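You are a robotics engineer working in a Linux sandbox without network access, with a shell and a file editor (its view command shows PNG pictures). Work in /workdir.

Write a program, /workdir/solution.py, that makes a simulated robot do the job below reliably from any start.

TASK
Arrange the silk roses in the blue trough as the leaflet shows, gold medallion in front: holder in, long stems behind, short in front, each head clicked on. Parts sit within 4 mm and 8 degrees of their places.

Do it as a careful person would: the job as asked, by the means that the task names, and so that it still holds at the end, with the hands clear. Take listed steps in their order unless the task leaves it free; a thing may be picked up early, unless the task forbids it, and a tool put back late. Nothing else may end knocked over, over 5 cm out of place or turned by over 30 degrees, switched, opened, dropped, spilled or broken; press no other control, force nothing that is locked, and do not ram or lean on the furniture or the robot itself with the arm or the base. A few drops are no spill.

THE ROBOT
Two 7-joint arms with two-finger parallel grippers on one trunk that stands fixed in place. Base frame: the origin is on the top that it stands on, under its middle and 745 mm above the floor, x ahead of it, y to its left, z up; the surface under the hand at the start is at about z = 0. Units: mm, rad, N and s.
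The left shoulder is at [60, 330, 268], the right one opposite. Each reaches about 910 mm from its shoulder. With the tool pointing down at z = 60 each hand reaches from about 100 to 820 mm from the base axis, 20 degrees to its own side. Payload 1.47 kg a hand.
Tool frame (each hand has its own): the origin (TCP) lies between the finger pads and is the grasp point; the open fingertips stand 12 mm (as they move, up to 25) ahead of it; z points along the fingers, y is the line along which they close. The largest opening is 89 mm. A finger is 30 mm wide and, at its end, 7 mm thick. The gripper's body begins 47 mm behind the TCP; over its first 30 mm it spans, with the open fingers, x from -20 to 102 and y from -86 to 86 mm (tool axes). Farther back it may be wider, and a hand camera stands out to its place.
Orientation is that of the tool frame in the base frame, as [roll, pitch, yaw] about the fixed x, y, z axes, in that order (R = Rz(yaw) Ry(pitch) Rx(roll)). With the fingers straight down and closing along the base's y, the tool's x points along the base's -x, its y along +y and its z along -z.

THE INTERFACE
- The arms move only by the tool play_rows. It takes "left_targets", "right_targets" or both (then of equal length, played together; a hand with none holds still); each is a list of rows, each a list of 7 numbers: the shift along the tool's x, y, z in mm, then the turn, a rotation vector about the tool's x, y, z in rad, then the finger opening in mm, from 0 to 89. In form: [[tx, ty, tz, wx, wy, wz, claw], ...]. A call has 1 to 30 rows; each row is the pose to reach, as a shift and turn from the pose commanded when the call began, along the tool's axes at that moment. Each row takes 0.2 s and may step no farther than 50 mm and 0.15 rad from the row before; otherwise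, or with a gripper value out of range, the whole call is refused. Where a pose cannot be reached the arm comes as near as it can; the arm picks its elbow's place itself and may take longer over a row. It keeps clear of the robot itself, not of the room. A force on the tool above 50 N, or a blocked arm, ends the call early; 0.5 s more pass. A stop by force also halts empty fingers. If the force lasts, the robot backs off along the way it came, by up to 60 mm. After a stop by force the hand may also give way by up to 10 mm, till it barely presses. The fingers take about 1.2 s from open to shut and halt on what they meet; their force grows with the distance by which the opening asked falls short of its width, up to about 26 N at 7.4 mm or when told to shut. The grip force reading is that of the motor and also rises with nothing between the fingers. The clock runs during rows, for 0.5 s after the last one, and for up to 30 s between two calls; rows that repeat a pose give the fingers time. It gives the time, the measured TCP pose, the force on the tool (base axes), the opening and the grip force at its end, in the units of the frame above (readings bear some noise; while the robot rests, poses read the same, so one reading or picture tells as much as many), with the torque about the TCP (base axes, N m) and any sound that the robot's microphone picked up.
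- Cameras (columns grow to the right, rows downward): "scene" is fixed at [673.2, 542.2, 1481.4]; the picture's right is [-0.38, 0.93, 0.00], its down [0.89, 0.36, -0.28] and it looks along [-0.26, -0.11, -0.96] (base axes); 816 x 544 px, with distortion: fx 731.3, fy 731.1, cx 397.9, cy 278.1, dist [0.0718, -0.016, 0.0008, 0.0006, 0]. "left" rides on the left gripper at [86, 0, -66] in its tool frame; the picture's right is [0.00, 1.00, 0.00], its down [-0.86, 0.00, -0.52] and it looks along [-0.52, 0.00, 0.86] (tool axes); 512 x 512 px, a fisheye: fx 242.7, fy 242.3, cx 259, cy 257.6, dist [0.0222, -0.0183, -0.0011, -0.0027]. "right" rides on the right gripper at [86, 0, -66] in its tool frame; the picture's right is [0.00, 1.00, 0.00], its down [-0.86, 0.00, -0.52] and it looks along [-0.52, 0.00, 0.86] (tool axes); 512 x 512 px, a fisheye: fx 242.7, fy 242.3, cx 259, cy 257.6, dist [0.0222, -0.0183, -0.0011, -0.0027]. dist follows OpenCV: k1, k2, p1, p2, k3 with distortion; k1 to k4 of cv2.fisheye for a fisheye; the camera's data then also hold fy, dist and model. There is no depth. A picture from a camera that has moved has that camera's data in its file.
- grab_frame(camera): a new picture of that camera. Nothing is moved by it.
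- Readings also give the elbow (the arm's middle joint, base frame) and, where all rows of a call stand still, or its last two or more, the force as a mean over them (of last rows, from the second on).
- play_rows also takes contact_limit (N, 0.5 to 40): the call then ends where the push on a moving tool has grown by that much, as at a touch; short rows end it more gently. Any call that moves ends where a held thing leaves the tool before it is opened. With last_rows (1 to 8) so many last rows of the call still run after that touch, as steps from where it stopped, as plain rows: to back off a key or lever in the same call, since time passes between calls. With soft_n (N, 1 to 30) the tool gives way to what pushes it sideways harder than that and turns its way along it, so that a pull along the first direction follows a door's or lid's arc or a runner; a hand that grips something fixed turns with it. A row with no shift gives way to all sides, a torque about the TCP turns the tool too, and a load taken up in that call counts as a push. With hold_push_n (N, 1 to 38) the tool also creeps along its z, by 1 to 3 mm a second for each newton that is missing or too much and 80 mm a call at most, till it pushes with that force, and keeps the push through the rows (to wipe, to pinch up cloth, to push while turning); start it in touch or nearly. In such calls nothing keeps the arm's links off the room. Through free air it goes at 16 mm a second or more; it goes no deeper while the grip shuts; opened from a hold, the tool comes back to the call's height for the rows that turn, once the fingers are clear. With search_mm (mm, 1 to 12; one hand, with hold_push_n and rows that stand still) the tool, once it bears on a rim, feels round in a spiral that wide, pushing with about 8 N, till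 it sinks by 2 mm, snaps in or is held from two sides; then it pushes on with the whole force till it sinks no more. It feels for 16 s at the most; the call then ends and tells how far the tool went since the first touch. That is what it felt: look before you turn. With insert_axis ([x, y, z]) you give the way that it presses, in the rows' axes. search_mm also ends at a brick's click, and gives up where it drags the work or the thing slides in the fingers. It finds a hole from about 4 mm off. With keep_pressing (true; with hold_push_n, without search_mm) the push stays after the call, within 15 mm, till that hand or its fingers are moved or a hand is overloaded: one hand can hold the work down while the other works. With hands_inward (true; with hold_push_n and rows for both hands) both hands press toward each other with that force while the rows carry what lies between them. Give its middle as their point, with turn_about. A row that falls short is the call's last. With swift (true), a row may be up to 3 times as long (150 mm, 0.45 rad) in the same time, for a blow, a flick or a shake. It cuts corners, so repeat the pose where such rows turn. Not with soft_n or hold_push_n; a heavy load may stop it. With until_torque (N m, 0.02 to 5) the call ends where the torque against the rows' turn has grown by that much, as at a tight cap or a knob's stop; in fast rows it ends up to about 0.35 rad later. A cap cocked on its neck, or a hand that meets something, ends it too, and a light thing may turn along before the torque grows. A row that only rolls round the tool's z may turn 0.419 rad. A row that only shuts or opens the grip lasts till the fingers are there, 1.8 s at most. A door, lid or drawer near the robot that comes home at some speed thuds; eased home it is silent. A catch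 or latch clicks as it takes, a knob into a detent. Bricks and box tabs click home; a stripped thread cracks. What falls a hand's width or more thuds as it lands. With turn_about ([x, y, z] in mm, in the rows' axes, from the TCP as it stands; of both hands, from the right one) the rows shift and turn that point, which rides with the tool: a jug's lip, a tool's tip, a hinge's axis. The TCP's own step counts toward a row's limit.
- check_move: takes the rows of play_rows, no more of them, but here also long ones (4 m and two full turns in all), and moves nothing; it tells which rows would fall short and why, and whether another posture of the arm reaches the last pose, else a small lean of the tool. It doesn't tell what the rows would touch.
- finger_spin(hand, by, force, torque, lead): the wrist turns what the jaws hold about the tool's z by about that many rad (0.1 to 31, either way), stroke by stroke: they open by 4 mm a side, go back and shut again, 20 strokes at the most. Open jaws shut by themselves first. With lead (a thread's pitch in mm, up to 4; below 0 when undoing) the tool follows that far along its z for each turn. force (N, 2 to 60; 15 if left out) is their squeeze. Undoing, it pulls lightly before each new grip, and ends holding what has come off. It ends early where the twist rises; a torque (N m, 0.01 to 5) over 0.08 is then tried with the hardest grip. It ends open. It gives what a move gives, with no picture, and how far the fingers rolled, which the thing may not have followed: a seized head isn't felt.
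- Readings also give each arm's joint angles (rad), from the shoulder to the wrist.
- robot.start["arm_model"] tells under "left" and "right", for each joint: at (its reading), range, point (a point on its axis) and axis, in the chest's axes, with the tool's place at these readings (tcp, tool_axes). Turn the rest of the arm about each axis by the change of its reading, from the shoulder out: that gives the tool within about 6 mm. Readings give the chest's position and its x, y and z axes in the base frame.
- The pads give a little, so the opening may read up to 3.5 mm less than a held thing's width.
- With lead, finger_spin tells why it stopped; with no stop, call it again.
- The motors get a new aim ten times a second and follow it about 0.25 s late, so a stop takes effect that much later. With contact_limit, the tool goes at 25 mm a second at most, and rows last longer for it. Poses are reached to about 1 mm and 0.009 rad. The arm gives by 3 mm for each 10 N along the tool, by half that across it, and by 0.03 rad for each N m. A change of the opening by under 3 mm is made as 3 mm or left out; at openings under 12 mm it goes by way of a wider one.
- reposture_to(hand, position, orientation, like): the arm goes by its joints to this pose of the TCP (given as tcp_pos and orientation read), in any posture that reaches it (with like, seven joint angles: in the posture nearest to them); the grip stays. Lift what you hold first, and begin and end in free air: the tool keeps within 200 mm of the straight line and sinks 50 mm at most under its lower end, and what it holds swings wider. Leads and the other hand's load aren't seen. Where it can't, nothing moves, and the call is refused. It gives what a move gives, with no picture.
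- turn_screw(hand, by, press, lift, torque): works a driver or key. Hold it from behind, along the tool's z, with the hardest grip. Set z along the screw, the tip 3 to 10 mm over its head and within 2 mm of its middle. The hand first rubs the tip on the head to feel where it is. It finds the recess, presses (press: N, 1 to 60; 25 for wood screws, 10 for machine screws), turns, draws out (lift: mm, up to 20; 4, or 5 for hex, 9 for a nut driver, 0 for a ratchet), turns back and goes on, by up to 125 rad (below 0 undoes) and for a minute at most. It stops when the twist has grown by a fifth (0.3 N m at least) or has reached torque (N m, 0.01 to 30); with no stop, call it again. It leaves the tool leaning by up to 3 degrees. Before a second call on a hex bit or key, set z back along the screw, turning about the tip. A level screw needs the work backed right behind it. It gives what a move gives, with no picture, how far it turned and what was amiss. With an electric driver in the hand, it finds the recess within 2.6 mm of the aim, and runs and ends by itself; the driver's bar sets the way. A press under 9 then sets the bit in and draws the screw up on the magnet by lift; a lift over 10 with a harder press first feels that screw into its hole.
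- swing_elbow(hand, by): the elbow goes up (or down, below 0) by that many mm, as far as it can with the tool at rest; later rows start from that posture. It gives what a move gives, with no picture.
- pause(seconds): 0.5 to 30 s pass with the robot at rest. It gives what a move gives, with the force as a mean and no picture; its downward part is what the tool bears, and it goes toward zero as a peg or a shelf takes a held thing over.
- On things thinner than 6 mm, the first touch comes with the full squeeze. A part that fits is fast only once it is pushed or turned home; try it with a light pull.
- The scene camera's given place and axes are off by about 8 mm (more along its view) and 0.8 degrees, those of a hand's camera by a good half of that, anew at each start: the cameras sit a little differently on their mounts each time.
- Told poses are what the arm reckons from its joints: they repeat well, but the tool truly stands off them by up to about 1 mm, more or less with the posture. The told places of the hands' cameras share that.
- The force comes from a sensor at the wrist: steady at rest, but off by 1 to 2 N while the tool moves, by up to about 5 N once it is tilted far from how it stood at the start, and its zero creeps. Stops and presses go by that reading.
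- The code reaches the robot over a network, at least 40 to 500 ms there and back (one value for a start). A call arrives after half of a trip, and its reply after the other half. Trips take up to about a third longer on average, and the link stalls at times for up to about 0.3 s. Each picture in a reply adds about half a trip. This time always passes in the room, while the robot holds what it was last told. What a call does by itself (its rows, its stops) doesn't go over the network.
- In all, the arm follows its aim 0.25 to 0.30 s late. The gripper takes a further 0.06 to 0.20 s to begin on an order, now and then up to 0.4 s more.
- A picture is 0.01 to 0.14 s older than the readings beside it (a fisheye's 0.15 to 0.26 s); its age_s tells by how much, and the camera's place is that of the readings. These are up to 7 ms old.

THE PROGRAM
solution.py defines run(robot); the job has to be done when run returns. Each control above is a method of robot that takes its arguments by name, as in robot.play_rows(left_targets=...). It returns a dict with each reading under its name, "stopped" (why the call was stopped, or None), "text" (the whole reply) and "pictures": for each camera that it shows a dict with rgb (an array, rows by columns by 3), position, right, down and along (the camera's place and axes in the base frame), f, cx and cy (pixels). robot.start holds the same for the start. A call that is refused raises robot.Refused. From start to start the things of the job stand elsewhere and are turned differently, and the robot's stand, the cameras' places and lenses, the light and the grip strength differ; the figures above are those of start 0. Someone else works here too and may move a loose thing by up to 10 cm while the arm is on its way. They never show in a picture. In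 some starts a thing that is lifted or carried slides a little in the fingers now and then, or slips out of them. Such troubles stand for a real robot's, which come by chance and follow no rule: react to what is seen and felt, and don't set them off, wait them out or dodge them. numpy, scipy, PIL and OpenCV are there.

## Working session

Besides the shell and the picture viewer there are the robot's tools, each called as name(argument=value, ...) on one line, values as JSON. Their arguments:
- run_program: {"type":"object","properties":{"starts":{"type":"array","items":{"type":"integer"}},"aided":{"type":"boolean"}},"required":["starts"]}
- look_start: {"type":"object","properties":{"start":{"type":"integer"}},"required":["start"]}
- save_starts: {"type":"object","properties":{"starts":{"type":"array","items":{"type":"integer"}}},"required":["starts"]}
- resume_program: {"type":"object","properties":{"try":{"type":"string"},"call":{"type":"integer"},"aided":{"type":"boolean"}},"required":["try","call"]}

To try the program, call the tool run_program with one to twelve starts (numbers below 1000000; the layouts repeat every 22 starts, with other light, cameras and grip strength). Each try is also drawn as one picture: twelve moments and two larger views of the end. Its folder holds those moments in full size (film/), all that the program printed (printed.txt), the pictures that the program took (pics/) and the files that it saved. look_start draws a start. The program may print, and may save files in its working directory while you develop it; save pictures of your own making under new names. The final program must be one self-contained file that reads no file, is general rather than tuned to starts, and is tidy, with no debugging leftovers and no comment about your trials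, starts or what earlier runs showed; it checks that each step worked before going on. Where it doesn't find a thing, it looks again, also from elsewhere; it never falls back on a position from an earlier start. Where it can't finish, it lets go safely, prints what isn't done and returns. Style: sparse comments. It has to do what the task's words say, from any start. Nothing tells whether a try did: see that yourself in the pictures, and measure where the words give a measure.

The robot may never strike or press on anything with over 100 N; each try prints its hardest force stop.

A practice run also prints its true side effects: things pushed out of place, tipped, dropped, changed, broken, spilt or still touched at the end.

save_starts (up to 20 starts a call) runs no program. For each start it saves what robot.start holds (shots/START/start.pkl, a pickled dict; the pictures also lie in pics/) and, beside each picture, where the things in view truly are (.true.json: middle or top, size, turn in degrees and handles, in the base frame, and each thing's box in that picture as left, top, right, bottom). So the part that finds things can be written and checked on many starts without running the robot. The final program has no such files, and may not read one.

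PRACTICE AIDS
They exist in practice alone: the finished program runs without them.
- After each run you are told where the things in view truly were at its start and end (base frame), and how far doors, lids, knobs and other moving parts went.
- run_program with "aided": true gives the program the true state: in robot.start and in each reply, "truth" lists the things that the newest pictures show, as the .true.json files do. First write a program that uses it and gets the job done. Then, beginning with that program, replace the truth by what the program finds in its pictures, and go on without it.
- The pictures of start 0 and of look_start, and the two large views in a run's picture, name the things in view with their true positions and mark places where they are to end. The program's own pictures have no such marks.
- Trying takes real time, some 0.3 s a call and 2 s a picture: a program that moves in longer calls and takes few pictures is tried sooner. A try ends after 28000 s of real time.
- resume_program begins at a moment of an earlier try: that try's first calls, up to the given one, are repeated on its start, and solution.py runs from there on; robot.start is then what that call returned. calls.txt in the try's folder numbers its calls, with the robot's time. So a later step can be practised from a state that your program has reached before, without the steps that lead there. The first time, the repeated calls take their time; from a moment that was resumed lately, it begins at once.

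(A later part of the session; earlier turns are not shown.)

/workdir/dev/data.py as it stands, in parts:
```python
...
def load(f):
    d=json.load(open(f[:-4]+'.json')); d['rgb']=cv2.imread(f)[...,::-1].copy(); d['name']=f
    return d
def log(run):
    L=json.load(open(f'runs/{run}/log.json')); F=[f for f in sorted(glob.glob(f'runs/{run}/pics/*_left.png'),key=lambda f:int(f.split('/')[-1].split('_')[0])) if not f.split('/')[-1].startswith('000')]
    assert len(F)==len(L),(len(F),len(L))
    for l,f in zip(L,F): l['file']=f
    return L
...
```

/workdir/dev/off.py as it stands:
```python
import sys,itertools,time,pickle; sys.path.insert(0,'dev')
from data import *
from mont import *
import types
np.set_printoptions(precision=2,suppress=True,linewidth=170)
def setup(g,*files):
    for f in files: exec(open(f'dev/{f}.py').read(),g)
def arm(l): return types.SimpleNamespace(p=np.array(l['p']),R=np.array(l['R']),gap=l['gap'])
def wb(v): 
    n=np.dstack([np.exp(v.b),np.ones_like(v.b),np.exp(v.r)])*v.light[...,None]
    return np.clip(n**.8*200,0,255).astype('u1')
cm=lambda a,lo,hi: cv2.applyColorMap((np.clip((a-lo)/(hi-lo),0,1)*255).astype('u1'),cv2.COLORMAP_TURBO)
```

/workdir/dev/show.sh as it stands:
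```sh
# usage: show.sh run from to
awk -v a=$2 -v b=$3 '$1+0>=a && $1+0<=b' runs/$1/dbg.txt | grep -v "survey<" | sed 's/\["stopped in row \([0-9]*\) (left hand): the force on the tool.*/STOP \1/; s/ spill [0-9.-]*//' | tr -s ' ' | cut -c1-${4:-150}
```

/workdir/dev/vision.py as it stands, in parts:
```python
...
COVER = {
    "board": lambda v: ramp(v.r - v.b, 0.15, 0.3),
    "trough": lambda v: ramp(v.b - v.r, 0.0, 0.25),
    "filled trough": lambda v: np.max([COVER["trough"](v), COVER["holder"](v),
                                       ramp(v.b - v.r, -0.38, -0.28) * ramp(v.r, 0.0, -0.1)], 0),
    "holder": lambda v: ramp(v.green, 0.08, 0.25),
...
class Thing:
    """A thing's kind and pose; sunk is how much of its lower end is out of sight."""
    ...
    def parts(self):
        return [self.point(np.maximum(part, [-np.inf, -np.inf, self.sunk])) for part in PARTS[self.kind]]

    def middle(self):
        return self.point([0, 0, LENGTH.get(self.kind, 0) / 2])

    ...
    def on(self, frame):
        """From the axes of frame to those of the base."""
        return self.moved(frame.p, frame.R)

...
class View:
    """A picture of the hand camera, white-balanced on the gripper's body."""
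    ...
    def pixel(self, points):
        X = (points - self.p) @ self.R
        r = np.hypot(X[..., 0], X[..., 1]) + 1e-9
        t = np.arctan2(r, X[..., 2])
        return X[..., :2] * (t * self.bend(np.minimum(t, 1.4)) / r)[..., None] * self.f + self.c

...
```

run_program(starts=[10,0,4,7,33,36,18,42], aided=true)

```text
start 10: the program ran to its end; ended at 1145 s after 552 calls; force stops 0; side effects: none; picture: runs/044_start10/film.png
truly, at the start (base frame, mm): blue flower trough middle [257.0, 328.0, 47.0], turned -75.0 degrees; green stem holder middle [421.0, 311.0, 43.0], turned 92.0 degrees; long rose stem middle [262.0, -25.0, 73.0], turned -178.0 degrees; long rose stem middle [260.0, 50.0, 73.0], turned -178.0 degrees; long rose stem middle [257.0, 125.0, 73.0], turned -178.0 degrees; short rose stem middle [392.0, -20.0, 56.0], turned -178.0 degrees; short rose stem middle [390.0, 55.0, 56.0], turned -178.0 degrees; short rose stem middle [387.0, 130.0, 56.0], turned -178.0 degrees; white silk rose middle [372.0, 566.0, 42.0], turned 92.0 degrees; red silk rose middle [255.0, 480.0, 42.0], turned 92.0 degrees; white silk rose middle [249.0, 644.0, 42.0], turned 92.0 degrees; pink silk rose middle [374.0, 484.0, 42.0], turned 92.0 degrees; yellow silk rose middle [369.0, 648.0, 42.0], turned 92.0 degrees; pink silk rose middle [252.0, 562.0, 42.0], turned 92.0 degrees; brown work board middle [321.0, 307.0, 16.0], turned 92.0 degrees
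truly, at the end (base frame, mm): blue flower trough middle [257.0, 328.0, 47.0], turned -75.0 degrees; green stem holder middle [256.0, 330.0, 70.0], turned 105.0 degrees; long rose stem middle [267.0, 401.0, 108.0], turned -73.0 degrees; long rose stem middle [301.0, 273.0, 108.0], turned -75.0 degrees; long rose stem middle [283.0, 337.0, 108.0], turned -75.0 degrees; short rose stem middle [247.0, 259.0, 91.0], turned -75.0 degrees; short rose stem middle [213.0, 386.0, 91.0], turned -75.0 degrees; short rose stem middle [229.0, 322.0, 91.0], turned -71.0 degrees; white silk rose middle [372.0, 566.0, 42.0], turned 92.0 degrees; red silk rose middle [255.0, 480.0, 42.0], turned 92.0 degrees; white silk rose middle [249.0, 644.0, 42.0], turned 92.0 degrees; pink silk rose middle [374.0, 484.0, 42.0], turned 92.0 degrees; yellow silk rose middle [369.0, 648.0, 42.0], turned 92.0 degrees; pink silk rose middle [252.0, 562.0, 42.0], turned 92.0 degrees; brown work board middle [321.0, 307.0, 16.0], turned 92.0 degrees; rose leaflet middle [33.0, 681.0, 133.0], turned 89.0 degrees
long stem: it slipped out of the fingers (long)
short stem: it slipped out of the fingers (short)
short stem: the fingers don't get down beside the stem
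short stem: a place is out of reach
checking a stem: a place is out of reach

start 0: the program ran to its end; ended at 904 s after 526 calls; force stops 0; side effects: none; picture: runs/044_start0/film.png
truly, at the start (base frame, mm): blue flower trough middle [280.0, 357.0, 47.0], turned 123.0 degrees; green stem holder middle [439.0, 349.0, 43.0], turned 93.0 degrees; long rose stem middle [286.0, 11.0, 73.0], turned -177.0 degrees; long rose stem middle [282.0, 86.0, 73.0], turned -177.0 degrees; long rose stem middle [279.0, 161.0, 73.0], turned -177.0 degrees; short rose stem middle [416.0, 17.0, 56.0], turned -177.0 degrees; short rose stem middle [412.0, 92.0, 56.0], turned -177.0 degrees; short rose stem middle [408.0, 167.0, 56.0], turned -177.0 degrees; white silk rose middle [386.0, 604.0, 42.0], turned 93.0 degrees; red silk rose middle [270.0, 516.0, 42.0], turned 93.0 degrees; white silk rose middle [262.0, 679.0, 42.0], turned 93.0 degrees; pink silk rose middle [390.0, 522.0, 42.0], turned 93.0 degrees; yellow silk rose middle [382.0, 686.0, 42.0], turned 93.0 degrees; pink silk rose middle [266.0, 598.0, 42.0], turned 93.0 degrees; brown work board middle [339.0, 344.0, 16.0], turned 93.0 degrees
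truly, at the end (base frame, mm): blue flower trough middle [280.0, 357.0, 47.0], turned 123.0 degrees; green stem holder middle [279.0, 357.0, 70.0], turned 123.0 degrees; long rose stem middle [291.0, 287.0, 108.0], turned -55.0 degrees; long rose stem middle [255.0, 342.0, 108.0], turned 123.0 degrees; long rose stem middle [219.0, 398.0, 108.0], turned -57.0 degrees; short rose stem middle [267.0, 428.0, 91.0], turned 123.0 degrees; short rose stem middle [303.0, 372.0, 91.0], turned 124.0 degrees; short rose stem middle [338.0, 317.0, 91.0], turned 123.0 degrees; white silk rose middle [386.0, 604.0, 42.0], turned 93.0 degrees; red silk rose middle [270.0, 516.0, 42.0], turned 93.0 degrees; white silk rose middle [262.0, 679.0, 42.0], turned 93.0 degrees; pink silk rose middle [390.0, 522.0, 42.0], turned 93.0 degrees; yellow silk rose middle [382.0, 686.0, 42.0], turned 93.0 degrees; pink silk rose middle [266.0, 598.0, 42.0], turned 93.0 degrees; brown work board middle [339.0, 344.0, 16.0], turned 93.0 degrees
long stem: it slipped out of the fingers (long)
long stem: it slipped out of the fingers (long)
short stem: it slipped out of the fingers (short)

start 4: the program ran to its end; ended at 787 s after 493 calls; force stops 0; side effects: none; picture: runs/044_start4/film.png
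truly, at the start (base frame, mm): blue flower trough middle [257.0, 279.0, 47.0], turned 91.0 degrees; green stem holder middle [402.0, 281.0, 43.0], turned 91.0 degrees; long rose stem middle [236.0, -51.0, 73.0], turned -179.0 degrees; long rose stem middle [235.0, 24.0, 73.0], turned -179.0 degrees; long rose stem middle [234.0, 99.0, 73.0], turned -179.0 degrees; short rose stem middle [366.0, -50.0, 56.0], turned -179.0 degrees; short rose stem middle [365.0, 25.0, 56.0], turned -179.0 degrees; short rose stem middle [364.0, 100.0, 56.0], turned -179.0 degrees; white silk rose middle [360.0, 537.0, 42.0], turned 91.0 degrees; red silk rose middle [240.0, 454.0, 42.0], turned 91.0 degrees; white silk rose middle [239.0, 618.0, 42.0], turned 91.0 degrees; pink silk rose middle [360.0, 455.0, 42.0], turned 91.0 degrees; yellow silk rose middle [359.0, 619.0, 42.0], turned 91.0 degrees; pink silk rose middle [240.0, 536.0, 42.0], turned 91.0 degrees; brown work board middle [302.0, 280.0, 16.0], turned 91.0 degrees
truly, at the end (base frame, mm): blue flower trough middle [257.0, 279.0, 47.0], turned 91.0 degrees; green stem holder middle [258.0, 279.0, 70.0], turned 91.0 degrees; long rose stem middle [231.0, 212.0, 108.0], turned 93.0 degrees; long rose stem middle [228.0, 345.0, 108.0], turned 92.0 degrees; long rose stem middle [230.0, 279.0, 108.0], turned 90.0 degrees; short rose stem middle [285.0, 345.0, 91.0], turned 91.0 degrees; short rose stem middle [286.0, 279.0, 91.0], turned 93.0 degrees; short rose stem middle [288.0, 214.0, 91.0], turned -89.0 degrees; white silk rose middle [360.0, 537.0, 42.0], turned 91.0 degrees; red silk rose middle [240.0, 454.0, 42.0], turned 91.0 degrees; white silk rose middle [239.0, 618.0, 42.0], turned 91.0 degrees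; pink silk rose middle [360.0, 455.0, 42.0], turned 91.0 degrees; yellow silk rose middle [359.0, 619.0, 42.0], turned 91.0 degrees; pink silk rose middle [240.0, 536.0, 42.0], turned 91.0 degrees; brown work board middle [302.0, 280.0, 16.0], turned 91.0 degrees
long stem: it slipped out of the fingers (long)
short stem: it slipped out of the fingers (short)

start 7: the program ran to its end; ended at 1163 s after 669 calls; force stops 0; side effects: none; picture: runs/044_start7/film.png
truly, at the start (base frame, mm): blue flower trough middle [309.0, 347.0, 47.0], turned 92.0 degrees; green stem holder middle [455.0, 376.0, 43.0], turned -105.0 degrees; long rose stem middle [296.0, 16.0, 73.0], turned -178.0 degrees; long rose stem middle [293.0, 91.0, 73.0], turned -178.0 degrees; long rose stem middle [290.0, 166.0, 73.0], turned -178.0 degrees; short rose stem middle [426.0, 21.0, 56.0], turned -178.0 degrees; short rose stem middle [423.0, 96.0, 56.0], turned -178.0 degrees; short rose stem middle [420.0, 171.0, 56.0], turned -178.0 degrees; white silk rose middle [405.0, 608.0, 42.0], turned 92.0 degrees; red silk rose middle [288.0, 521.0, 42.0], turned 92.0 degrees; white silk rose middle [283.0, 685.0, 42.0], turned 92.0 degrees; pink silk rose middle [408.0, 526.0, 42.0], turned 92.0 degrees; yellow silk rose middle [403.0, 689.0, 42.0], turned 92.0 degrees; pink silk rose middle [285.0, 603.0, 42.0], turned 92.0 degrees; rose leaflet middle [23.0, 639.0, 133.0], turned 95.0 degrees; brown work board middle [354.0, 349.0, 16.0], turned 92.0 degrees
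truly, at the end (base frame, mm): blue flower trough middle [309.0, 347.0, 47.0], turned 92.0 degrees; green stem holder middle [308.0, 346.0, 70.0], turned -88.0 degrees; long rose stem middle [280.0, 346.0, 108.0], turned 92.0 degrees; long rose stem middle [282.0, 280.0, 108.0], turned -90.0 degrees; long rose stem middle [278.0, 412.0, 108.0], turned 93.0 degrees; short rose stem middle [335.0, 413.0, 91.0], turned 92.0 degrees; short rose stem middle [338.0, 281.0, 91.0], turned -90.0 degrees; short rose stem middle [336.0, 347.0, 91.0], turned 92.0 degrees; white silk rose middle [405.0, 608.0, 42.0], turned 92.0 degrees; red silk rose middle [288.0, 521.0, 42.0], turned 92.0 degrees; white silk rose middle [283.0, 685.0, 42.0], turned 92.0 degrees; pink silk rose middle [408.0, 526.0, 42.0], turned 92.0 degrees; yellow silk rose middle [403.0, 689.0, 42.0], turned 92.0 degrees; pink silk rose middle [285.0, 603.0, 42.0], turned 92.0 degrees; brown work board middle [354.0, 349.0, 16.0], turned 92.0 degrees
long stem: it slipped out of the fingers (long)
long stem: the stem has moved
long stem: the stem has moved
long stem: the stem has moved
long stem: the stem has moved
long stem: the stem has moved
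long stem: it slipped out of the fingers (long)
short stem: it slipped out of the fingers (short)

start 33: the program ran to its end; ended at 864 s after 498 calls; force stops 0; side effects: none; picture: runs/044_start33/film.png
truly, at the start (base frame, mm): blue flower trough middle [263.0, 199.0, 47.0], turned -61.0 degrees; green stem holder middle [418.0, 238.0, 43.0], turned 91.0 degrees; long rose stem middle [254.0, -95.0, 73.0], turned -179.0 degrees; long rose stem middle [253.0, -20.0, 73.0], turned -179.0 degrees; long rose stem middle [252.0, 55.0, 73.0], turned -179.0 degrees; short rose stem middle [384.0, -92.0, 56.0], turned -179.0 degrees; short rose stem middle [383.0, -17.0, 56.0], turned -179.0 degrees; short rose stem middle [382.0, 58.0, 56.0], turned -179.0 degrees; white silk rose middle [373.0, 495.0, 42.0], turned 91.0 degrees; red silk rose middle [255.0, 410.0, 42.0], turned 91.0 degrees; white silk rose middle [252.0, 574.0, 42.0], turned 91.0 degrees; pink silk rose middle [375.0, 413.0, 42.0], turned 91.0 degrees; yellow silk rose middle [372.0, 577.0, 42.0], turned 91.0 degrees; pink silk rose middle [253.0, 492.0, 42.0], turned 91.0 degrees; rose leaflet middle [15.0, 646.0, 133.0], turned 93.0 degrees; brown work board middle [318.0, 237.0, 16.0], turned 91.0 degrees
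truly, at the end (base frame, mm): blue flower trough middle [263.0, 199.0, 47.0], turned -61.0 degrees; green stem holder middle [263.0, 199.0, 70.0], turned 118.0 degrees; long rose stem middle [256.0, 271.0, 108.0], turned -60.0 degrees; long rose stem middle [319.0, 154.0, 108.0], turned -63.0 degrees; long rose stem middle [287.0, 213.0, 108.0], turned -58.0 degrees; short rose stem middle [269.0, 129.0, 91.0], turned -62.0 degrees; short rose stem middle [208.0, 245.0, 91.0], turned -59.0 degrees; short rose stem middle [238.0, 186.0, 91.0], turned -60.0 degrees; white silk rose middle [373.0, 495.0, 42.0], turned 91.0 degrees; red silk rose middle [255.0, 410.0, 42.0], turned 91.0 degrees; white silk rose middle [252.0, 574.0, 42.0], turned 91.0 degrees; pink silk rose middle [375.0, 413.0, 42.0], turned 91.0 degrees; yellow silk rose middle [372.0, 577.0, 42.0], turned 91.0 degrees; pink silk rose middle [253.0, 492.0, 42.0], turned 91.0 degrees; brown work board middle [318.0, 237.0, 16.0], turned 91.0 degrees
long stem: it slipped out of the fingers (long)
short stem: it slipped out of the fingers (short)

start 36: the program ran to its end; ended at 2040 s after 1023 calls; force stops 0; side effects: rose stem5 on the floor; picture: runs/044_start36/film.png
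truly, at the start (base frame, mm): blue flower trough middle [311.0, 327.0, 47.0], turned 91.0 degrees; green stem holder middle [456.0, 330.0, 43.0], turned 91.0 degrees; long rose stem middle [281.0, -21.0, 22.0], turned 55.0 degrees; long rose stem middle [291.0, 72.0, 73.0], turned -179.0 degrees; long rose stem middle [289.0, 147.0, 73.0], turned -179.0 degrees; short rose stem middle [422.0, -1.0, 56.0], turned -179.0 degrees; short rose stem middle [421.0, 74.0, 56.0], turned -179.0 degrees; short rose stem middle [419.0, 149.0, 56.0], turned -179.0 degrees; white silk rose middle [411.0, 586.0, 42.0], turned 91.0 degrees; red silk rose middle [292.0, 502.0, 42.0], turned 91.0 degrees; white silk rose middle [289.0, 666.0, 42.0], turned 91.0 degrees; pink silk rose middle [412.0, 504.0, 42.0], turned 91.0 degrees; yellow silk rose middle [409.0, 668.0, 42.0], turned 91.0 degrees; pink silk rose middle [291.0, 584.0, 42.0], turned 91.0 degrees; brown work board middle [356.0, 328.0, 16.0], turned 91.0 degrees; rose leaflet middle [9.0, 658.0, 133.0], turned 89.0 degrees
truly, at the end (base frame, mm): blue flower trough middle [311.0, 328.0, 47.0], turned 91.0 degrees; green stem holder middle [311.0, 328.0, 70.0], turned 91.0 degrees; long rose stem middle [282.0, 394.0, 108.0], turned -90.0 degrees; long rose stem middle [282.0, 328.0, 108.0], turned 89.0 degrees; long rose stem middle [283.0, 262.0, 108.0], turned 94.0 degrees; short rose stem middle [338.0, 394.0, 91.0], turned 90.0 degrees; short rose stem middle [338.0, 328.0, 91.0], turned 91.0 degrees; white silk rose middle [411.0, 586.0, 42.0], turned 91.0 degrees; red silk rose middle [293.0, 502.0, 42.0], turned 91.0 degrees; white silk rose middle [289.0, 666.0, 42.0], turned 91.0 degrees; pink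 silk rose middle [412.0, 504.0, 42.0], turned 91.0 degrees; yellow silk rose middle [409.0, 668.0, 42.0], turned 91.0 degrees; pink silk rose middle [291.0, 584.0, 42.0], turned 91.0 degrees
long stem: it slipped out of the fingers (long)
long stem: the fingers don't get down beside the stem
long stem: the fingers don't get down beside the stem
long stem: the grip missed (long)
long stem: the grip missed (long)
long stem: the fingers don't get down beside the stem
short stem: it slipped out of the fingers (short)
short stem: the fingers don't get down beside the stem
short stem: the fingers don't get down beside the stem
short stem: the fingers don't get down beside the stem
short stem: the fingers don't get down beside the stem
short stem: it slipped out of the fingers (short)
short stem: none is seen
short stem: none is seen
short stem: none is seen
short stem: none is seen
short stem: none is seen
not done: short stem in place 0
not done: pink head in place 0

start 18: the program ran to its end; ended at 992 s after 469 calls; force stops 0; side effects: none; picture: runs/044_start18/film.png
truly, at the start (base frame, mm): blue flower trough middle [351.0, 300.0, 47.0], turned 90.0 degrees; green stem holder middle [496.0, 300.0, 43.0], turned 90.0 degrees; long rose stem middle [327.0, -30.0, 73.0], turned -180.0 degrees; long rose stem middle [327.0, 45.0, 73.0], turned -180.0 degrees; long rose stem middle [327.0, 120.0, 73.0], turned -180.0 degrees; short rose stem middle [440.0, -48.0, 56.0], turned -15.0 degrees; short rose stem middle [457.0, 45.0, 56.0], turned -180.0 degrees; short rose stem middle [457.0, 120.0, 56.0], turned -180.0 degrees; white silk rose middle [456.0, 557.0, 42.0], turned 90.0 degrees; red silk rose middle [336.0, 475.0, 42.0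], turned 90.0 degrees; white silk rose middle [336.0, 639.0, 42.0], turned 90.0 degrees; pink silk rose middle [456.0, 475.0, 42.0], turned 90.0 degrees; yellow silk rose middle [456.0, 639.0, 42.0], turned 90.0 degrees; pink silk rose middle [336.0, 557.0, 42.0], turned 90.0 degrees; brown work board middle [396.0, 300.0, 16.0], turned 90.0 degrees
truly, at the end (base frame, mm): blue flower trough middle [351.0, 300.0, 47.0], turned 90.0 degrees; green stem holder middle [351.0, 299.0, 70.0], turned 90.0 degrees; long rose stem middle [322.0, 233.0, 108.0], turned -87.0 degrees; long rose stem middle [322.0, 299.0, 108.0], turned 89.0 degrees; long rose stem middle [322.0, 365.0, 108.0], turned 91.0 degrees; short rose stem middle [379.0, 232.0, 91.0], turned 90.0 degrees; short rose stem middle [379.0, 365.0, 91.0], turned 91.0 degrees; short rose stem middle [379.0, 298.0, 91.0], turned 90.0 degrees; white silk rose middle [456.0, 557.0, 42.0], turned 90.0 degrees; red silk rose middle [336.0, 475.0, 42.0], turned 90.0 degrees; white silk rose middle [336.0, 639.0, 42.0], turned 90.0 degrees; pink silk rose middle [456.0, 475.0, 42.0], turned 90.0 degrees; yellow silk rose middle [456.0, 639.0, 42.0], turned 90.0 degrees; pink silk rose middle [336.0, 557.0, 42.0], turned 90.0 degrees; brown work board middle [396.0, 300.0, 16.0], turned 90.0 degrees
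long stem: it slipped out of the fingers (long)
long stem: it slipped out of the fingers (long)
short stem: it slipped out of the fingers (short)

start 42: the program ran to its end; ended at 1149 s after 580 calls; force stops 0; side effects: none; picture: runs/044_start42/film.png
truly, at the start (base frame, mm): blue flower trough middle [388.0, 239.0, 47.0], turned 46.0 degrees; green stem holder middle [492.0, 138.0, 43.0], turned 46.0 degrees; long rose stem middle [140.0, 21.0, 73.0], turned 136.0 degrees; long rose stem middle [192.0, 74.0, 73.0], turned 136.0 degrees; long rose stem middle [245.0, 128.0, 73.0], turned 136.0 degrees; short rose stem middle [233.0, -70.0, 56.0], turned 136.0 degrees; short rose stem middle [285.0, -17.0, 56.0], turned 136.0 degrees; short rose stem middle [338.0, 37.0, 56.0], turned 136.0 degrees; white silk rose middle [643.0, 349.0, 42.0], turned 46.0 degrees; red silk rose middle [500.0, 375.0, 42.0], turned 46.0 degrees; white silk rose middle [615.0, 492.0, 42.0], turned 46.0 degrees; pink silk rose middle [586.0, 291.0, 42.0], turned 46.0 degrees; yellow silk rose middle [701.0, 408.0, 42.0], turned 46.0 degrees; pink silk rose middle [558.0, 433.0, 42.0], turned 46.0 degrees; rose leaflet middle [334.0, 631.0, 133.0], turned 56.0 degrees; brown work board middle [421.0, 208.0, 16.0], turned 46.0 degrees
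truly, at the end (base frame, mm): blue flower trough middle [388.0, 239.0, 47.0], turned 46.0 degrees; green stem holder middle [387.0, 239.0, 70.0], turned 45.0 degrees; long rose stem middle [321.0, 212.0, 108.0], turned -134.0 degrees; long rose stem middle [414.0, 306.0, 108.0], turned 45.0 degrees; long rose stem middle [367.0, 260.0, 108.0], turned 46.0 degrees; short rose stem middle [360.0, 173.0, 91.0], turned 48.0 degrees; short rose stem middle [453.0, 266.0, 91.0], turned 46.0 degrees; short rose stem middle [406.0, 219.0, 91.0], turned 45.0 degrees; white silk rose middle [643.0, 349.0, 42.0], turned 46.0 degrees; red silk rose middle [500.0, 375.0, 42.0], turned 46.0 degrees; white silk rose middle [615.0, 492.0, 42.0], turned 46.0 degrees; pink silk rose middle [586.0, 291.0, 42.0], turned 46.0 degrees; yellow silk rose middle [701.0, 408.0, 42.0], turned 46.0 degrees; pink silk rose middle [558.0, 433.0, 42.0], turned 46.0 degrees; brown work board middle [421.0, 208.0, 16.0], turned 46.0 degrees
long stem: it slipped out of the fingers (long)
short stem: it slipped out of the fingers (short)
short stem: the stem isn't in its hole
short stem: it slipped out of the fingers (short)
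```

```bash
cd /workdir && cat > dev/rec.sh <<'EOF'
# usage: rec.sh run from to
awk -v a=${2:-0} -v b=${3:-9999} '$1+0>=a && $1+0<=b' runs/$1/dbg.txt | grep -vE " look [0-9]+ " | grep -E "DROP|TROUBLE|study|grip_fallen|lay_down|stand_up|peck| take | X " | sed 's/\["stopped in row \([0-9]*\) (left hand): the force on the tool.*/STOP \1/; s/left hand out of reach, approached as far as the arm can/REACH/; s/  */ /g' | grep -v "fit best_fit" | cut -c1-160
EOF
sh dev/rec.sh 044_start36 200 1750 | grep -vE "study (long|short)" | head -75
```

```text
 219.7 take long [ -0.94 0. 119.04] gap 8.1
 243.8 X [283.1 325.9 163.3] [ 0.1 -0.1 0.8] STOP 7
 246.5 peck True
 283.3 study_fallen long [358.14 173.5 20.48] -2 lean 96 share 0.90 err [-1.86 -0.5 2.48] yaw 179.5 tilt 96.0/95
 306.5 X [319. 174.4 50.4] [-0.1 -0.7 0.2] STOP 10
 306.5 TROUBLE the fingers don't get down beside the stem
 368.1 study_fallen long [269.47 -20.34 23.69] -30 lean 85 share 0.93 err [-1.53 1.66 1.69] yaw 0.6 tilt 84.9/85
 404.4 take long [37.67 0. 88.42] gap 8.1
 406.0 X [293. -33.6 54.7] [-3.8 1.5 1. ] STOP 5
 429.1 grip_fallen tool z [-0.67 0.39 -0.63] held z [-0.56 -0. -0.83] q [ 0.77 0.6 0.1 1.09 0.28 2.28 -2.7 ]
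 446.3 X [297. 394. 174.5] [-0.5 -0.6 0. ] STOP 5
 452.4 X [299.8 394. 175.6] [-0.2 -0.4 0.9] STOP 3
 458.4 X [300.5 393.2 175.5] [-0.7 -0.7 0.6] STOP 4
 464.3 X [301.1 393.7 175.4] [-0.7 -0.8 0.7] STOP 3
 468.0 X [300.7 394.2 175.5] [-0.6 -0.9 0.3] STOP 4
 471.6 X [300. 392.4 175.5] [-0.6 -0.8 0.1] STOP 4
 477.6 X [301. 394.5 175.5] [-0.4 -0.7 0.5] STOP 4
 483.7 X [301.5 392.4 175.6] [-0.8 -1. 0.6] STOP 4
 484.7 peck False
 493.2 X [302.7 393.8 175.8] [-0.9 -0.8 0.4] STOP 6
 499.2 X [302.1 393.4 175.6] [-0.9 -0.8 0.4] STOP 4
 504.0 X [301.6 394.2 175.8] [-0.6 -1. 0.3] STOP 3
 510.0 X [303.4 392.7 175.5] [-0.8 -0.7 0.5] STOP 3
 515.9 X [301.6 395.4 175.6] [-0.8 -1. 0.4] STOP 3
 521.9 X [301.8 393.2 175.4] [-0.8 -0.7 0.1] STOP 3
 526.6 X [302.4 394.9 175.9] [-0.4 -1. 0.4] STOP 3
 530.4 X [302.4 393.1 175.6] [-0.7 -1. 0.2] STOP 4
 536.5 X [301.4 394.5 175.8] [-0.9 -1. 0.5] STOP 4
 540.1 X [301.2 393.1 175.6] [-0.7 -0.7 0.4] STOP 4
 546.3 X [303.9 394.8 175.5] [-0.7 -0.7 0.3] STOP 4
 552.3 X [303.5 392.8 175.7] [-0.7 -0.8 0.4] STOP 4
 557.4 X [302.1 395.6 175.9] [-0.7 -1.1 0.6] STOP 4
 563.4 X [302.3 392. 175.8] [-0.8 -1. 0.5] STOP 4
 569.5 X [300.3 394.3 175.5] [-0.8 -0.7 0.4] STOP 3
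 575.6 X [304.3 394. 175.6] [-0.9 -1.3 0.7] STOP 4
 581.6 X [301.5 395.6 175.4] [-0.8 -0.9 0.3] STOP 4
 587.5 X [301.7 391.7 175.7] [-0.8 -1.1 0.2] STOP 3
 593.5 X [303.8 395.3 175.6] [-1. -1. 0.4] STOP 3
 598.4 X [303.3 392.1 175.7] [-1. -1.2 0.3] STOP 4
 599.4 peck False
 607.8 X [303.2 394.7 175.3] [-1. -1.1 0.4] STOP 6
 613.9 X [303.5 394.3 175.4] [-0.7 -1. 0.3] STOP 3
 620.0 X [303.6 395.4 175.3] [-0.7 -0.9 0.5] STOP 4
 626.0 X [304.8 395.4 175.3] [-0.9 -1. 0.5] STOP 3
 630.7 X [303.7 395.4 175.4] [-0.9 -0.8 0.7] STOP 4
 636.8 X [302.8 393.6 175.3] [-0.8 -0.7 0.2] STOP 3
 643.0 X [303.6 395.9 175.6] [-0.8 -1. 0.1] STOP 4
 647.9 X [304.2 394. 175.4] [-0.8 -1.1 0.1] STOP 4
 651.7 X [302.8 395.7 175.5] [-0.6 -0.8 0.6] STOP 4
 657.8 X [302.6 395.1 175.1] [-0.9 -1.5 0.2] STOP 4
 663.8 X [305.7 395.2 175.4] [-0.6 -1.1 0.3] STOP 3
 669.7 X [304.7 393.2 175.2] [-0.7 -0.9 0.3] STOP 3
 675.5 X [304.2 396.3 175.4] [-0.8 -1.1 0.1] STOP 3
 681.6 X [303.8 393.1 175.3] [-0.9 -1.2 0.7] STOP 4
 688.0 X [301.7 394.8 173.9] [-0.7 -1.4 -0.3] STOP 5
 693.8 X [305.5 394.2 175.4] [-0.7 -1.4 0.5] STOP 3
 699.8 X [303.7 397.1 174.4] [-0.8 -1.4 0.6] STOP 4
 708.5 X [303.3 393.4 141.3] [-0.9 -1.3 1. ] STOP 8
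 711.1 peck True
 726.1 stand_up 
 778.7 study_fallen long [358.17 173.49 20.59] -2 lean 97 share 0.90 err [-1.83 -0.51 2.59] yaw 179.4 tilt 96.5/95
 801.7 X [318.8 175.2 50.5] [-0.3 -1.9 -0.1] STOP 10
 801.7 TROUBLE the fingers don't get down beside the stem
 862.2 study_fallen long [358.35 173.68 20.66] -2 lean 96 share 0.89 err [-1.65 -0.32 2.66] yaw 179.5 tilt 96.4/95
 885.2 X [304.2 175.5 50.6] [-0.3 -1.6 -0.2] STOP 10
 889.0 TROUBLE the grip missed (long)
 951.1 study_fallen long [358.01 173.33 20.08] -3 lean 96 share 0.89 err [-1.99 -0.67 2.08] yaw 178.8 tilt 95.9/95
 984.8 X [298.7 175.9 53.8] [-0.9 -1.2 0.1] STOP 11
 986.4 X [298.8 175.9 53.8] [-0.6 -1. -0.3] ['stopped in row 2 (left hand): the held thing left the tool; the commanded pose is now the measured one']
 988.2 TROUBLE the grip missed (long)
1056.8 study_fallen long [358.9 173.53 20.55] -2 lean 96 share 0.89 err [-2.1 -0.47 2.55] yaw 179.4 tilt 95.9/95
1080.8 X [324.6 174.4 53.9] [-0.2 -1.8 -0.5] STOP 10
1080.8 TROUBLE the fingers don't get down beside the stem
1144.2 study_fallen long [358.97 173.58 20.39] -2 lean 97 share 0.90 err [-2.03 -0.42 2.39] yaw 179.5 tilt 96.7/95
1170.2 take long [-82.72 0. 6.55] gap 8.1
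```

View /workdir/runs/044_start36/film.png

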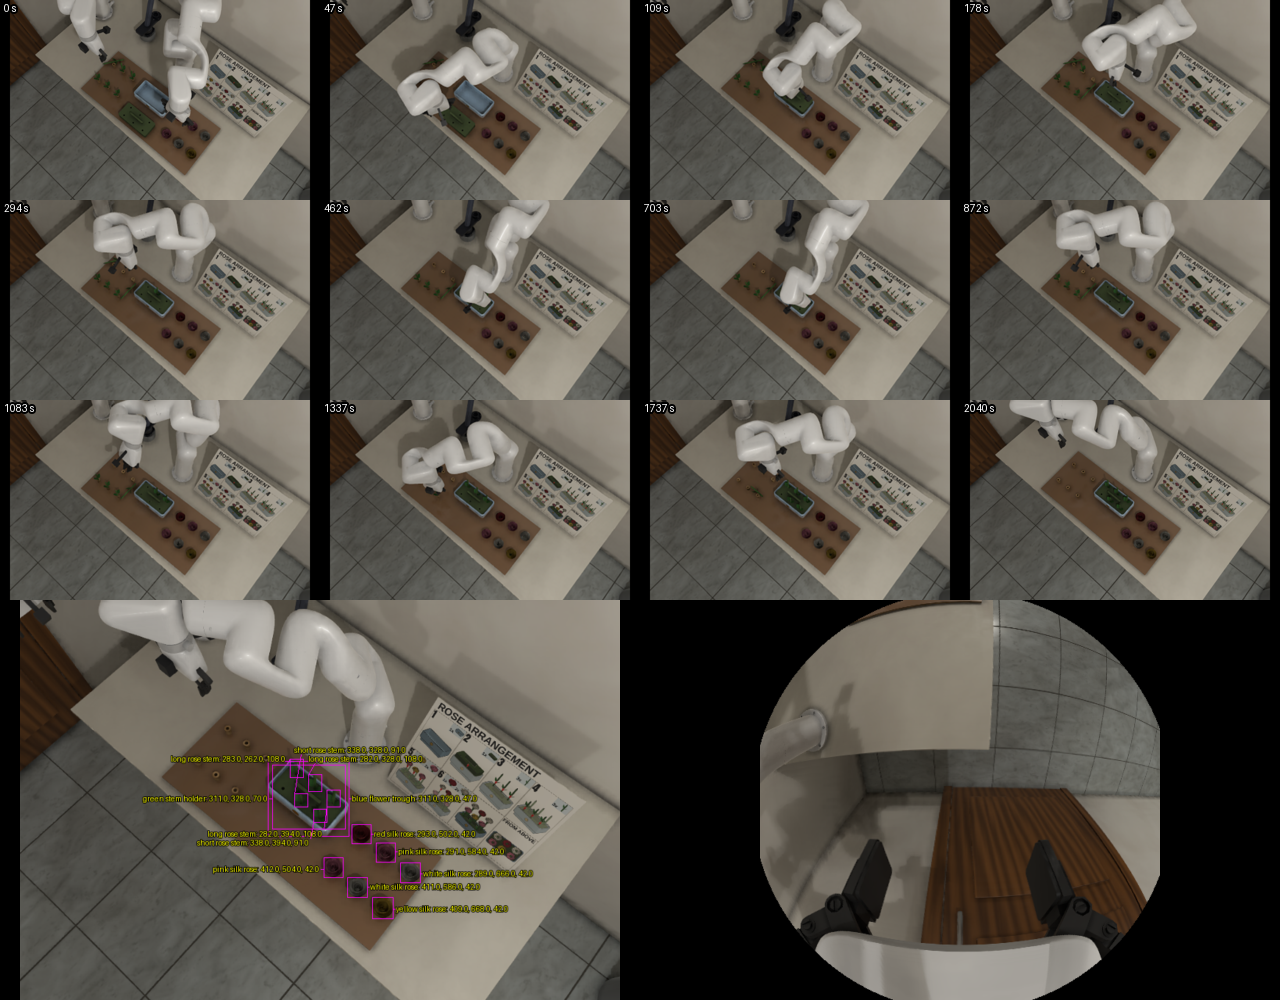

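```bash
cd /workdir && sh dev/rec.sh 044_start36 1170 1900 | grep -vE "study (long|short)" | head -50; echo; sh dev/show.sh 044_start36 429 453 170; sh dev/show.sh 044_start36 484 494 170;  sh dev/show.sh 044_start36 599 608 170
```

```text
1170.2 take long [-82.72 0. 6.55] gap 8.1
1174.8 grip_fallen tool z [ 0. -0. -1.] held z [0.99 0. 0.12] q [-0.56 0.2 1.19 1.72 2.95 -1.35 -2.52]
1203.3 X [468.7 309. 36.8] [-0.4 -1.4 -0.1] STOP 11
1209.5 lay_down long [455.9 322.42 18. ] -45
1242.7 study_fallen long [457.44 323.47 19.94] -47 lean 96 share 0.88 err [-0.56 0.47 1.94] yaw 179.7 tilt 95.8/95
1268.7 take long [43.82 -0. 86.72] gap 8.1
1273.2 grip_fallen tool z [-0.58 0.61 -0.54] held z [-0.62 -0. -0.78] q [ 0.4 0.51 -0.07 1.31 -0.48 2.2 2.54]
1294.0 X [321.3 256. 172.1] [-0.8 -0.9 0.5] STOP 3
1303.1 X [305.4 257.4 138.2] [-1. -1. 1.] STOP 7
1305.8 peck True
1319.5 stand_up 
1338.8 take short [ 0.23 0. 91.45] gap 8.1
1343.6 DROP 2 short f 0.14 [408.8 174.8 257.7]
1344.9 X [409.5 174.3 257. ] [-0.1 -1.6 -0.6] ['heard: thud']
1349.6 TROUBLE it slipped out of the fingers (short)
1391.0 take short [ 0.47 -0. 92.22] gap 8.1
1410.0 X [339.7 328.2 169.1] [-0.3 -1.2 -0.4] STOP 6
1416.0 X [340.7 328.1 168.7] [-0.1 -1.2 -0.5] STOP 4
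1422.1 X [340.3 328.5 168.9] [-0.1 -1.1 -0.2] STOP 4
1428.4 X [339.2 329.3 136.2] [-0.3 -1.3 0.3] STOP 7
1431.0 peck True
1451.9 take short [-0.13 0. 92.51] gap 8.1
1473.8 X [339.1 395.1 170.2] [-0.2 -1.3 0.1] STOP 5
1481.3 X [338.4 397.7 136.2] [-0.5 -1. 0.7] STOP 7
1484.0 peck True
1524.5 study_fallen short [404.05 126.64 20.22] -90 lean 84 share 0.91 err [0.05 2.64 2.22] yaw 0.1 tilt 84.3/84
1550.9 X [403.4 79.9 52.8] [-0.1 -1.3 0.9] STOP 9
1550.9 TROUBLE the fingers don't get down beside the stem
1625.3 study_fallen short [404.13 126.64 20.45] -90 lean 84 share 0.91 err [0.13 2.64 2.45] yaw 0.3 tilt 84.5/84
1644.3 X [404.2 90.7 55.7] [ 0. -1.4 0.4] STOP 7
1644.3 TROUBLE the fingers don't get down beside the stem
1705.9 study_fallen short [404.05 126.55 19.95] -90 lean 84 share 0.91 err [0.05 2.55 1.95] yaw 0.2 tilt 83.6/84
1724.2 X [404.9 149. 55.8] [-0.5 -1.7 0.7] STOP 3
1724.2 TROUBLE the fingers don't get down beside the stem
1787.7 study_fallen short [404.1 126.51 20.59] -90 lean 85 share 0.91 err [0.1 2.51 2.59] yaw 0.3 tilt 84.5/84
1806.1 X [404.4 163.6 55.8] [-0.6 -1.9 1.1] STOP 3
1806.1 TROUBLE the fingers don't get down beside the stem
1866.5 study_fallen short [404.07 126.58 20.03] -90 lean 84 share 0.92 err [0.07 2.58 2.03] yaw 0.2 tilt 84.3/84
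1886.1 X [403.8 98.9 48.8] [ 0.2 -2.4 1.1] STOP 11
1887.8 take short [-58.06 -0. 56.69] gap 7.5
1892.3 grip_fallen tool z [-0. 0.34 -0.94] held z [ 0.9 -0. -0.43] q [ 0.75 0.53 -0.02 1.2 2.9 -1.66 2.31]

 429.1 lift [-0.5 -0.1 0.3]
 429.1 grip_fallen tool z [-0.67 0.39 -0.63] held z [-0.56 -0. -0.83] q [ 0.77 0.6 0.1 1.09 0.28 2.28 -2.7 ]
 433.4 look 57 track<approach [300.3 391.3 294.1] -0.11 8.1
 433.4 fit refit_trough trough [312.97 327.27 0. ] d [ 1.55 -0.09 0. ] dyaw 0.0 share 1.00 err [ 1.97 0.27 -0. ] yaw 0.2 tilt 0.0/0
 433.4 spot_hole [283.23 393.1 80. ]
 438.2 look 58 sight<g [301.4 390.8 202.3] -0.11 8.1
 438.2 spot_hole [282.62 392.83 80. ]
 438.2 fit sight long [268.08 395. 114.24] d [-14.88 2.22 6.24] dyaw 4.3 share 0.79 err [ 3.78 -1.54 3.86] yaw 36.5 tilt 11.9/9
 438.2 sight hole [282.62 392.83 80. ] held [21.74 -0.58 91.71]
 439.9 look 59 sight<g [298.3 393.5 201. ] -0.13 8.1
 439.9 spot_hole [281.78 392.69 80. ]
 439.9 fit sight long [283.66 392.14 108.4 ] d [ 0.53 -0.62 0.42] dyaw 2.2 share 0.75 err [ 1.99 -1.67 5.4 ] yaw 35.4 tilt 0.6/3
 439.9 sight hole [281.78 392.69 80. ] held [22.14 -0.01 91.11]
 444.6 aim [282.02 392.96 86.83]
 446.3 X [297. 394. 174.5] [-0.5 -0.6 0. ] STOP 5
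 450.8 aim [281.94 392.82 82.81]
 452.4 X [299.8 394. 175.6] [-0.2 -0.4 0.9] STOP 3
 484.7 peck False
 486.6 look 60 sight<g [299.5 393.8 203.8] -0.13 8.1
 486.6 spot_hole [282.7 393.09 80. ]
 486.6 fit sight long [279.29 393.83 108.24] d [-1.11 0.97 0.08] dyaw -0.2 share 0.77 err [-1.27 -1.77 2.24] yaw 33.1 tilt 0.7/3
 486.6 sight hole [282.7 393.09 80. ] held [19.24 -0.84 95.76]
 491.3 aim [282.19 393.64 86.96]
 493.2 X [302.7 393.8 175.8] [-0.9 -0.8 0.4] STOP 6
 599.4 peck False
 601.2 look 61 sight<g [301.6 393.6 204.2] -0.14 8.1
 601.2 spot_hole [282.89 393.54 80. ]
 601.2 fit sight long [282.61 392.41 109.38] d [ 0.86 -0.03 1. ] dyaw -0.3 share 0.76 err [-2.07 -1.75 2.38] yaw 34.2 tilt 0.6/3
 601.2 sight hole [282.89 393.54 80. ] held [19.55 -0.86 94.71]
 605.9 aim [281.98 393.45 86.76]
 607.8 X [303.2 394.7 175.3] [-1. -1.1 0.4] STOP 6
```

```bash
cd /workdir && cat > dev/y6.py <<'EOF'
import sys,glob,re,numpy as np
num=lambda s:np.array([float(x) for x in s.split()])
for f in sorted(sum((glob.glob(f'runs/{a}*/dbg.txt') for a in sys.argv[1:]),[])):
    cur=None
    for l in open(f):
        if ' grip_fallen ' in l:
            hz=num(re.search(r'held z \[(.*?)\]',l)[1]); cur=dict(t=l.split()[0],hz=hz,s=[],n=0,x=[]) if hz[2]<-0.7 else None
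        elif cur is None: continue
        elif 'fit sight' in l: cur['s'].append((l.split()[3],num(re.search(r' d \[(.*?)\]',l)[1]).round(0).astype(int).tolist(),re.search(r'share (\S+)',l)[1],re.search(r'err \[.*?\] yaw (\S+)',l)[1],l.split()[-1]))
        elif ' aim ' in l: cur['n']+=1
        elif ' X [' in l and cur['n']: cur['x'].append(num(re.search(r'X \[(.*?)\]',l)[1]))
        elif 'peck True' in l or 'TROUBLE' in l:
            print(f.split('/')[1],cur['t'],'%.2f'%cur['hz'][0],'pecks',cur['n'],'move %.1f'%(np.linalg.norm((cur['x'][-1]-cur['x'][0])[:2]) if cur['x'] else 0),' '.join(str(x) for s in cur['s'][:2] for x in s),'FAIL' if 'TROUBLE' in l else ''); cur=None
EOF
python dev/y6.py 042 043 044
```

```text
042_start1 532.9 -0.61 pecks 3 move 18.2 long [-13, 0, -4] 0.58 -176.7 2.4/0 long [-7, 0, -3] 0.62 -179.4 0.6/2 
042_start13 299.2 -0.57 pecks 2 move 4.2 long [-4, 2, 3] 0.79 4.6 2.1/1 long [-3, 1, -1] 0.82 7.5 0.2/3 
042_start13 628.4 -0.61 pecks 2 move 5.6 long [-7, 2, 1] 0.78 3.1 3.2/1 long [-2, 0, -1] 0.78 -1.8 0.8/3 
042_start14 309.0 -0.56 pecks 2 move 3.7 long [-15, -31, 9] 0.78 -55.9 23.2/21 long [1, 1, 1] 0.93 -73.5 1.7/2 
042_start14 439.0 -0.56 pecks 2 move 0.8 long [0, 4, 4] 0.81 8.9 2.7/5 long [0, 0, 0] 0.81 8.4 0.3/6 
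042_start14 822.5 -0.56 pecks 4 move 1.7 short [-1, 1, 2] 0.64 -180.0 2.7/1 short [-1, 0, 0] 0.62 174.9 0.3/3 
042_start17 1090.0 -0.57 pecks 2 move 3.0 short [-3, 0, 4] 0.81 -4.7 1.8/1 short [-1, 0, -1] 0.83 -3.2 0.9/2 
042_start2 605.7 -0.61 pecks 2 move 6.9 long [-7, 0, 1] 0.80 6.1 3.2/1 long [0, 0, -1] 0.80 1.0 1.7/4 
042_start5 414.3 -0.57 pecks 6 move 14.3 long [-10, 4, -6] 0.79 -177.6 1.4/1 long [-3, 0, -3] 0.80 -173.6 0.7/2 
043_start10 793.1 -0.57 pecks 2 move 6.8 short [0, 6, 0] 0.83 -3.7 2.0/1 short [0, 1, -1] 0.83 -5.1 1.1/2 
043_start11 490.2 -0.62 pecks 4 move 8.6 long [-5, -3, 0] 0.72 4.4 1.9/1 long [-1, -1, -3] 0.73 2.5 2.7/1 
043_start16 515.6 -0.62 pecks 2 move 12.6 long [-10, 1, -3] 0.75 -177.6 2.6/0 long [-3, 0, -3] 0.77 -177.9 1.3/2 
043_start16 760.6 -0.57 pecks 2 move 3.3 short [2, 0, 7] 0.73 -14.0 1.5/0 short [0, 0, 0] 0.82 -10.2 0.6/1 
043_start16 1009.8 -0.56 pecks 1 move 0.0 short [3, 2, 6] 0.85 -171.2 4.0/1 short [-1, -1, 0] 0.81 177.5 0.8/4 
043_start17 431.5 -0.61 pecks 3 move 7.4 long [-9, 0, 1] 0.71 179.9 4.2/0 long [-2, 0, -2] 0.74 -176.6 0.8/4 
043_start17 706.4 -0.61 pecks 3 move 11.7 long [-11, -1, -2] 0.75 -176.4 3.4/1 long [-4, 1, -2] 0.76 -176.3 0.3/3 
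043_start17 1126.7 -0.57 pecks 4 move 5.3 short [-3, -2, 0] 0.72 1.2 1.0/1 short [-2, 0, -1] 0.78 1.9 1.0/1 
043_start20 545.9 -0.56 pecks 2 move 1.9 short [-2, 0, 4] 0.69 10.6 1.3/1 short [-1, 1, 0] 0.79 6.4 0.2/2 
043_start20 977.5 -0.57 pecks 1 move 0.0 short [-1, 0, 3] 0.71 -9.7 1.2/0 short [0, 0, 0] 0.74 -5.8 0.4/1 
043_start3 475.3 -0.62 pecks 2 move 7.4 long [-9, 0, -1] 0.76 -175.8 3.8/0 long [0, 0, -1] 0.76 -174.6 1.1/3 
043_start3 1037.8 -0.56 pecks 6 move 1.6 short [-1, -1, 3] 0.68 179.7 3.2/1 short [1, 0, 1] 0.78 -171.0 0.9/3 
043_start8 815.0 -0.62 pecks 3 move 7.9 long [-9, 1, 0] 0.77 3.8 3.8/0 long [-2, 0, -2] 0.80 3.1 1.4/3 
043_start9 713.5 -0.62 pecks 6 move 5.2 long [-8, 0, 1] 0.76 -177.7 4.7/0 long [-2, -1, -1] 0.79 -176.6 1.2/4 
043_start9 1120.2 -0.57 pecks 1 move 0.0 short [-3, -1, 2] 0.74 1.6 2.3/1 short [0, 0, 0] 0.79 3.8 0.8/3 
044_start0 416.9 -0.62 pecks 2 move 8.3 long [-7, -3, 1] 0.69 7.5 3.5/0 long [-3, -2, -3] 0.71 3.9 0.9/3 
044_start0 616.1 -0.62 pecks 5 move 4.4 long [-7, -3, 3] 0.72 12.7 5.2/1 long [-1, -1, 0] 0.75 11.1 0.9/4 
044_start10 496.5 -0.61 pecks 2 move 5.6 long [-6, 0, 0] 0.77 5.4 2.0/1 long [0, 0, 0] 0.76 3.1 0.8/1 
044_start10 1013.2 -0.56 pecks 3 move 6.6 short [1, 6, 0] 0.82 -4.4 1.9/0 short [0, 0, -1] 0.83 -2.6 1.3/2 
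044_start18 538.6 -0.62 pecks 2 move 9.6 long [-10, 0, -3] 0.70 -177.1 1.8/0 long [-3, 0, -2] 0.73 -175.0 0.4/2 
044_start18 673.1 -0.57 pecks 2 move 2.5 long [1, 4, 2] 0.84 1.8 3.3/2 long [0, 2, -1] 0.85 -2.7 0.2/2 
044_start33 363.4 -0.00 pecks 2 move 1.9 long [2, -2, 7] 0.83 -9.0 3.1/0 long [-1, 1, -1] 0.83 -3.8 0.4/3 
044_start33 756.5 -0.57 pecks 1 move 0.0 short [0, -1, 6] 0.81 -175.5 1.3/1 short [0, 0, -1] 0.82 -178.1 1.8/1 
044_start36 429.1 -0.56 pecks 46 move 6.3 long [-15, 2, 6] 0.79 36.5 11.9/9 long [1, -1, 0] 0.75 35.4 0.6/3 
044_start36 1273.2 -0.62 pecks 2 move 16.0 long [-14, 2, -5] 0.72 -174.5 3.1/1 long [-3, 0, -3] 0.75 -175.0 2.1/2 
044_start4 265.0 -0.00 pecks 2 move 1.4 long [-2, 0, 2] 0.85 1.7 1.0/0 long [0, -1, -1] 0.86 1.4 0.5/1 
044_start4 719.3 -0.56 pecks 1 move 0.0 short [-2, 2, 4] 0.64 4.9 2.7/1 short [0, 0, 0] 0.73 3.6 0.9/2 
044_start42 550.9 -0.61 pecks 3 move 8.4 long [-5, 8, -1] 0.75 4.0 3.1/1 long [-1, 1, 0] 0.78 8.8 0.5/3 
044_start42 767.9 -0.53 pecks 1 move 0.0 short [9, 36, -1] 0.63 13.3 22.2/32 short [4, 12, -5] 0.88 0.6 9.1/10 
044_start42 876.0 -0.01 pecks 1 move 0.0 short [1, -1, 0] 0.86 4.9 0.4/1 
044_start42 1050.6 -0.56 pecks 4 move 1.8 short [-1, 2, 2] 0.73 -5.5 1.7/1 short [0, 0, 0] 0.76 -2.8 1.0/1 
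044_start7 505.4 -0.62 pecks 2 move 7.9 long [-9, 2, -1] 0.75 -178.9 3.2/1 long [-2, 0, -2] 0.77 -178.9 1.2/3 
044_start7 741.6 -0.61 pecks 3 move 5.9 long [-7, 2, 1] 0.78 3.7 3.3/1 long [-2, 0, -1] 0.80 4.8 0.4/3 
044_start7 1071.1 -0.57 pecks 2 move 3.3 short [2, 3, 6] 0.84 -168.1 5.1/1 short [0, -1, 1] 0.84 175.7 1.3/4 
```

```bash
cd /workdir && cat dev/data.py dev/mont.py | head -50; cat > dev/y7.py <<'EOF'
from off import *
setup(globals(),'motion','vision','job')
def sights(run,t):
    L=log(run); return [l for l in L if l['t']>t and l['tag'].startswith('sight')][:1]
if __name__=='__main__':
    ims=[]
    for run,t in (('044_start18',538),('042_start1',532),('044_start36',429),('043_start16',1009)):
        for l in sights(run,t):
            a=arm(l); v=View(load(l['file']),a,np.array(l['mount'])); k,p,R=l['held']; s=Thing(k,p,np.array(R)).on(a)
            im=wb(v); cv=cm(COVER['stem on holder'](v),0,1)
            c=v.pixel(s.middle()).astype(int); out=[]
            for I in (im,cv):
                I=cv2.resize(I,None,fx=3,fy=3,interpolation=cv2.INTER_CUBIC)
                for part in s.parts(): cv2.polylines(I,[cv2.convexHull((v.pixel(part)*3+1).astype(np.int32))],True,(255,0,255),1)
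                out.append(I[max(0,c[1]*3-220):c[1]*3+220,c[0]*3-150:c[0]*3+150])
            ims.append(np.vstack(out))
    cv2.imwrite('v/a.png',np.hstack(ims))
EOF
python dev/y7.py
```

```text
import json,glob,numpy as np,cv2
def load(f):
    d=json.load(open(f[:-4]+'.json')); d['rgb']=cv2.imread(f)[...,::-1].copy(); d['name']=f
    return d
def log(run):
    L=json.load(open(f'runs/{run}/log.json')); F=[f for f in sorted(glob.glob(f'runs/{run}/pics/*_left.png'),key=lambda f:int(f.split('/')[-1].split('_')[0])) if not f.split('/')[-1].startswith('000')]
    assert len(F)==len(L),(len(F),len(L))
    for l,f in zip(L,F): l['file']=f
    return L
def near(T, name, p, d=1e9):
    c = [t for t in T if name in t['name'] and np.linalg.norm(np.array(t['centre'][:len(p)]) - p) < d]
    return min(c, key=lambda t: np.linalg.norm(np.array(t['centre'][:len(p)]) - p)) if c else None
import os
RUNS=sorted(r for r in os.listdir('runs') if r[:3] in ('018','019','020'))
import sys,cv2,numpy as np,glob
def br(a,g=0.7):
    a=a.astype(np.float32)/255
    m=np.percentile(a.max(2),99)
    return np.clip((a/max(m,.2))**g*255,0,255).astype('uint8')
def mont(files,out,cols=3,scale=1,crop=None,g=0.7):
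    ims=[]
    for f in files:
        a=cv2.imread(f) if isinstance(f,str) else f
        if crop: a=a[crop[1]:crop[3],crop[0]:crop[2]]
        a=br(a,g) if g else a
        a=cv2.resize(a,None,fx=scale,fy=scale,interpolation=cv2.INTER_CUBIC if scale>=1 else cv2.INTER_AREA)
        if isinstance(f,str): cv2.putText(a,f.split('/')[-1][:-4],(4,16),0,0.55,(0,255,255),1)
        ims.append(a)
    h=max(a.shape[0] for a in ims); w=max(a.shape[1] for a in ims)
    ims=[np.pad(a,((0,h-a.shape[0]),(0,w-a.shape[1]),(0,0))) for a in ims]
    while len(ims)%cols: ims.append(np.zeros_like(ims[0]))
    cv2.imwrite(out,np.vstack([np.hstack(ims[i:i+cols]) for i in range(0,len(ims),cols)]))
```

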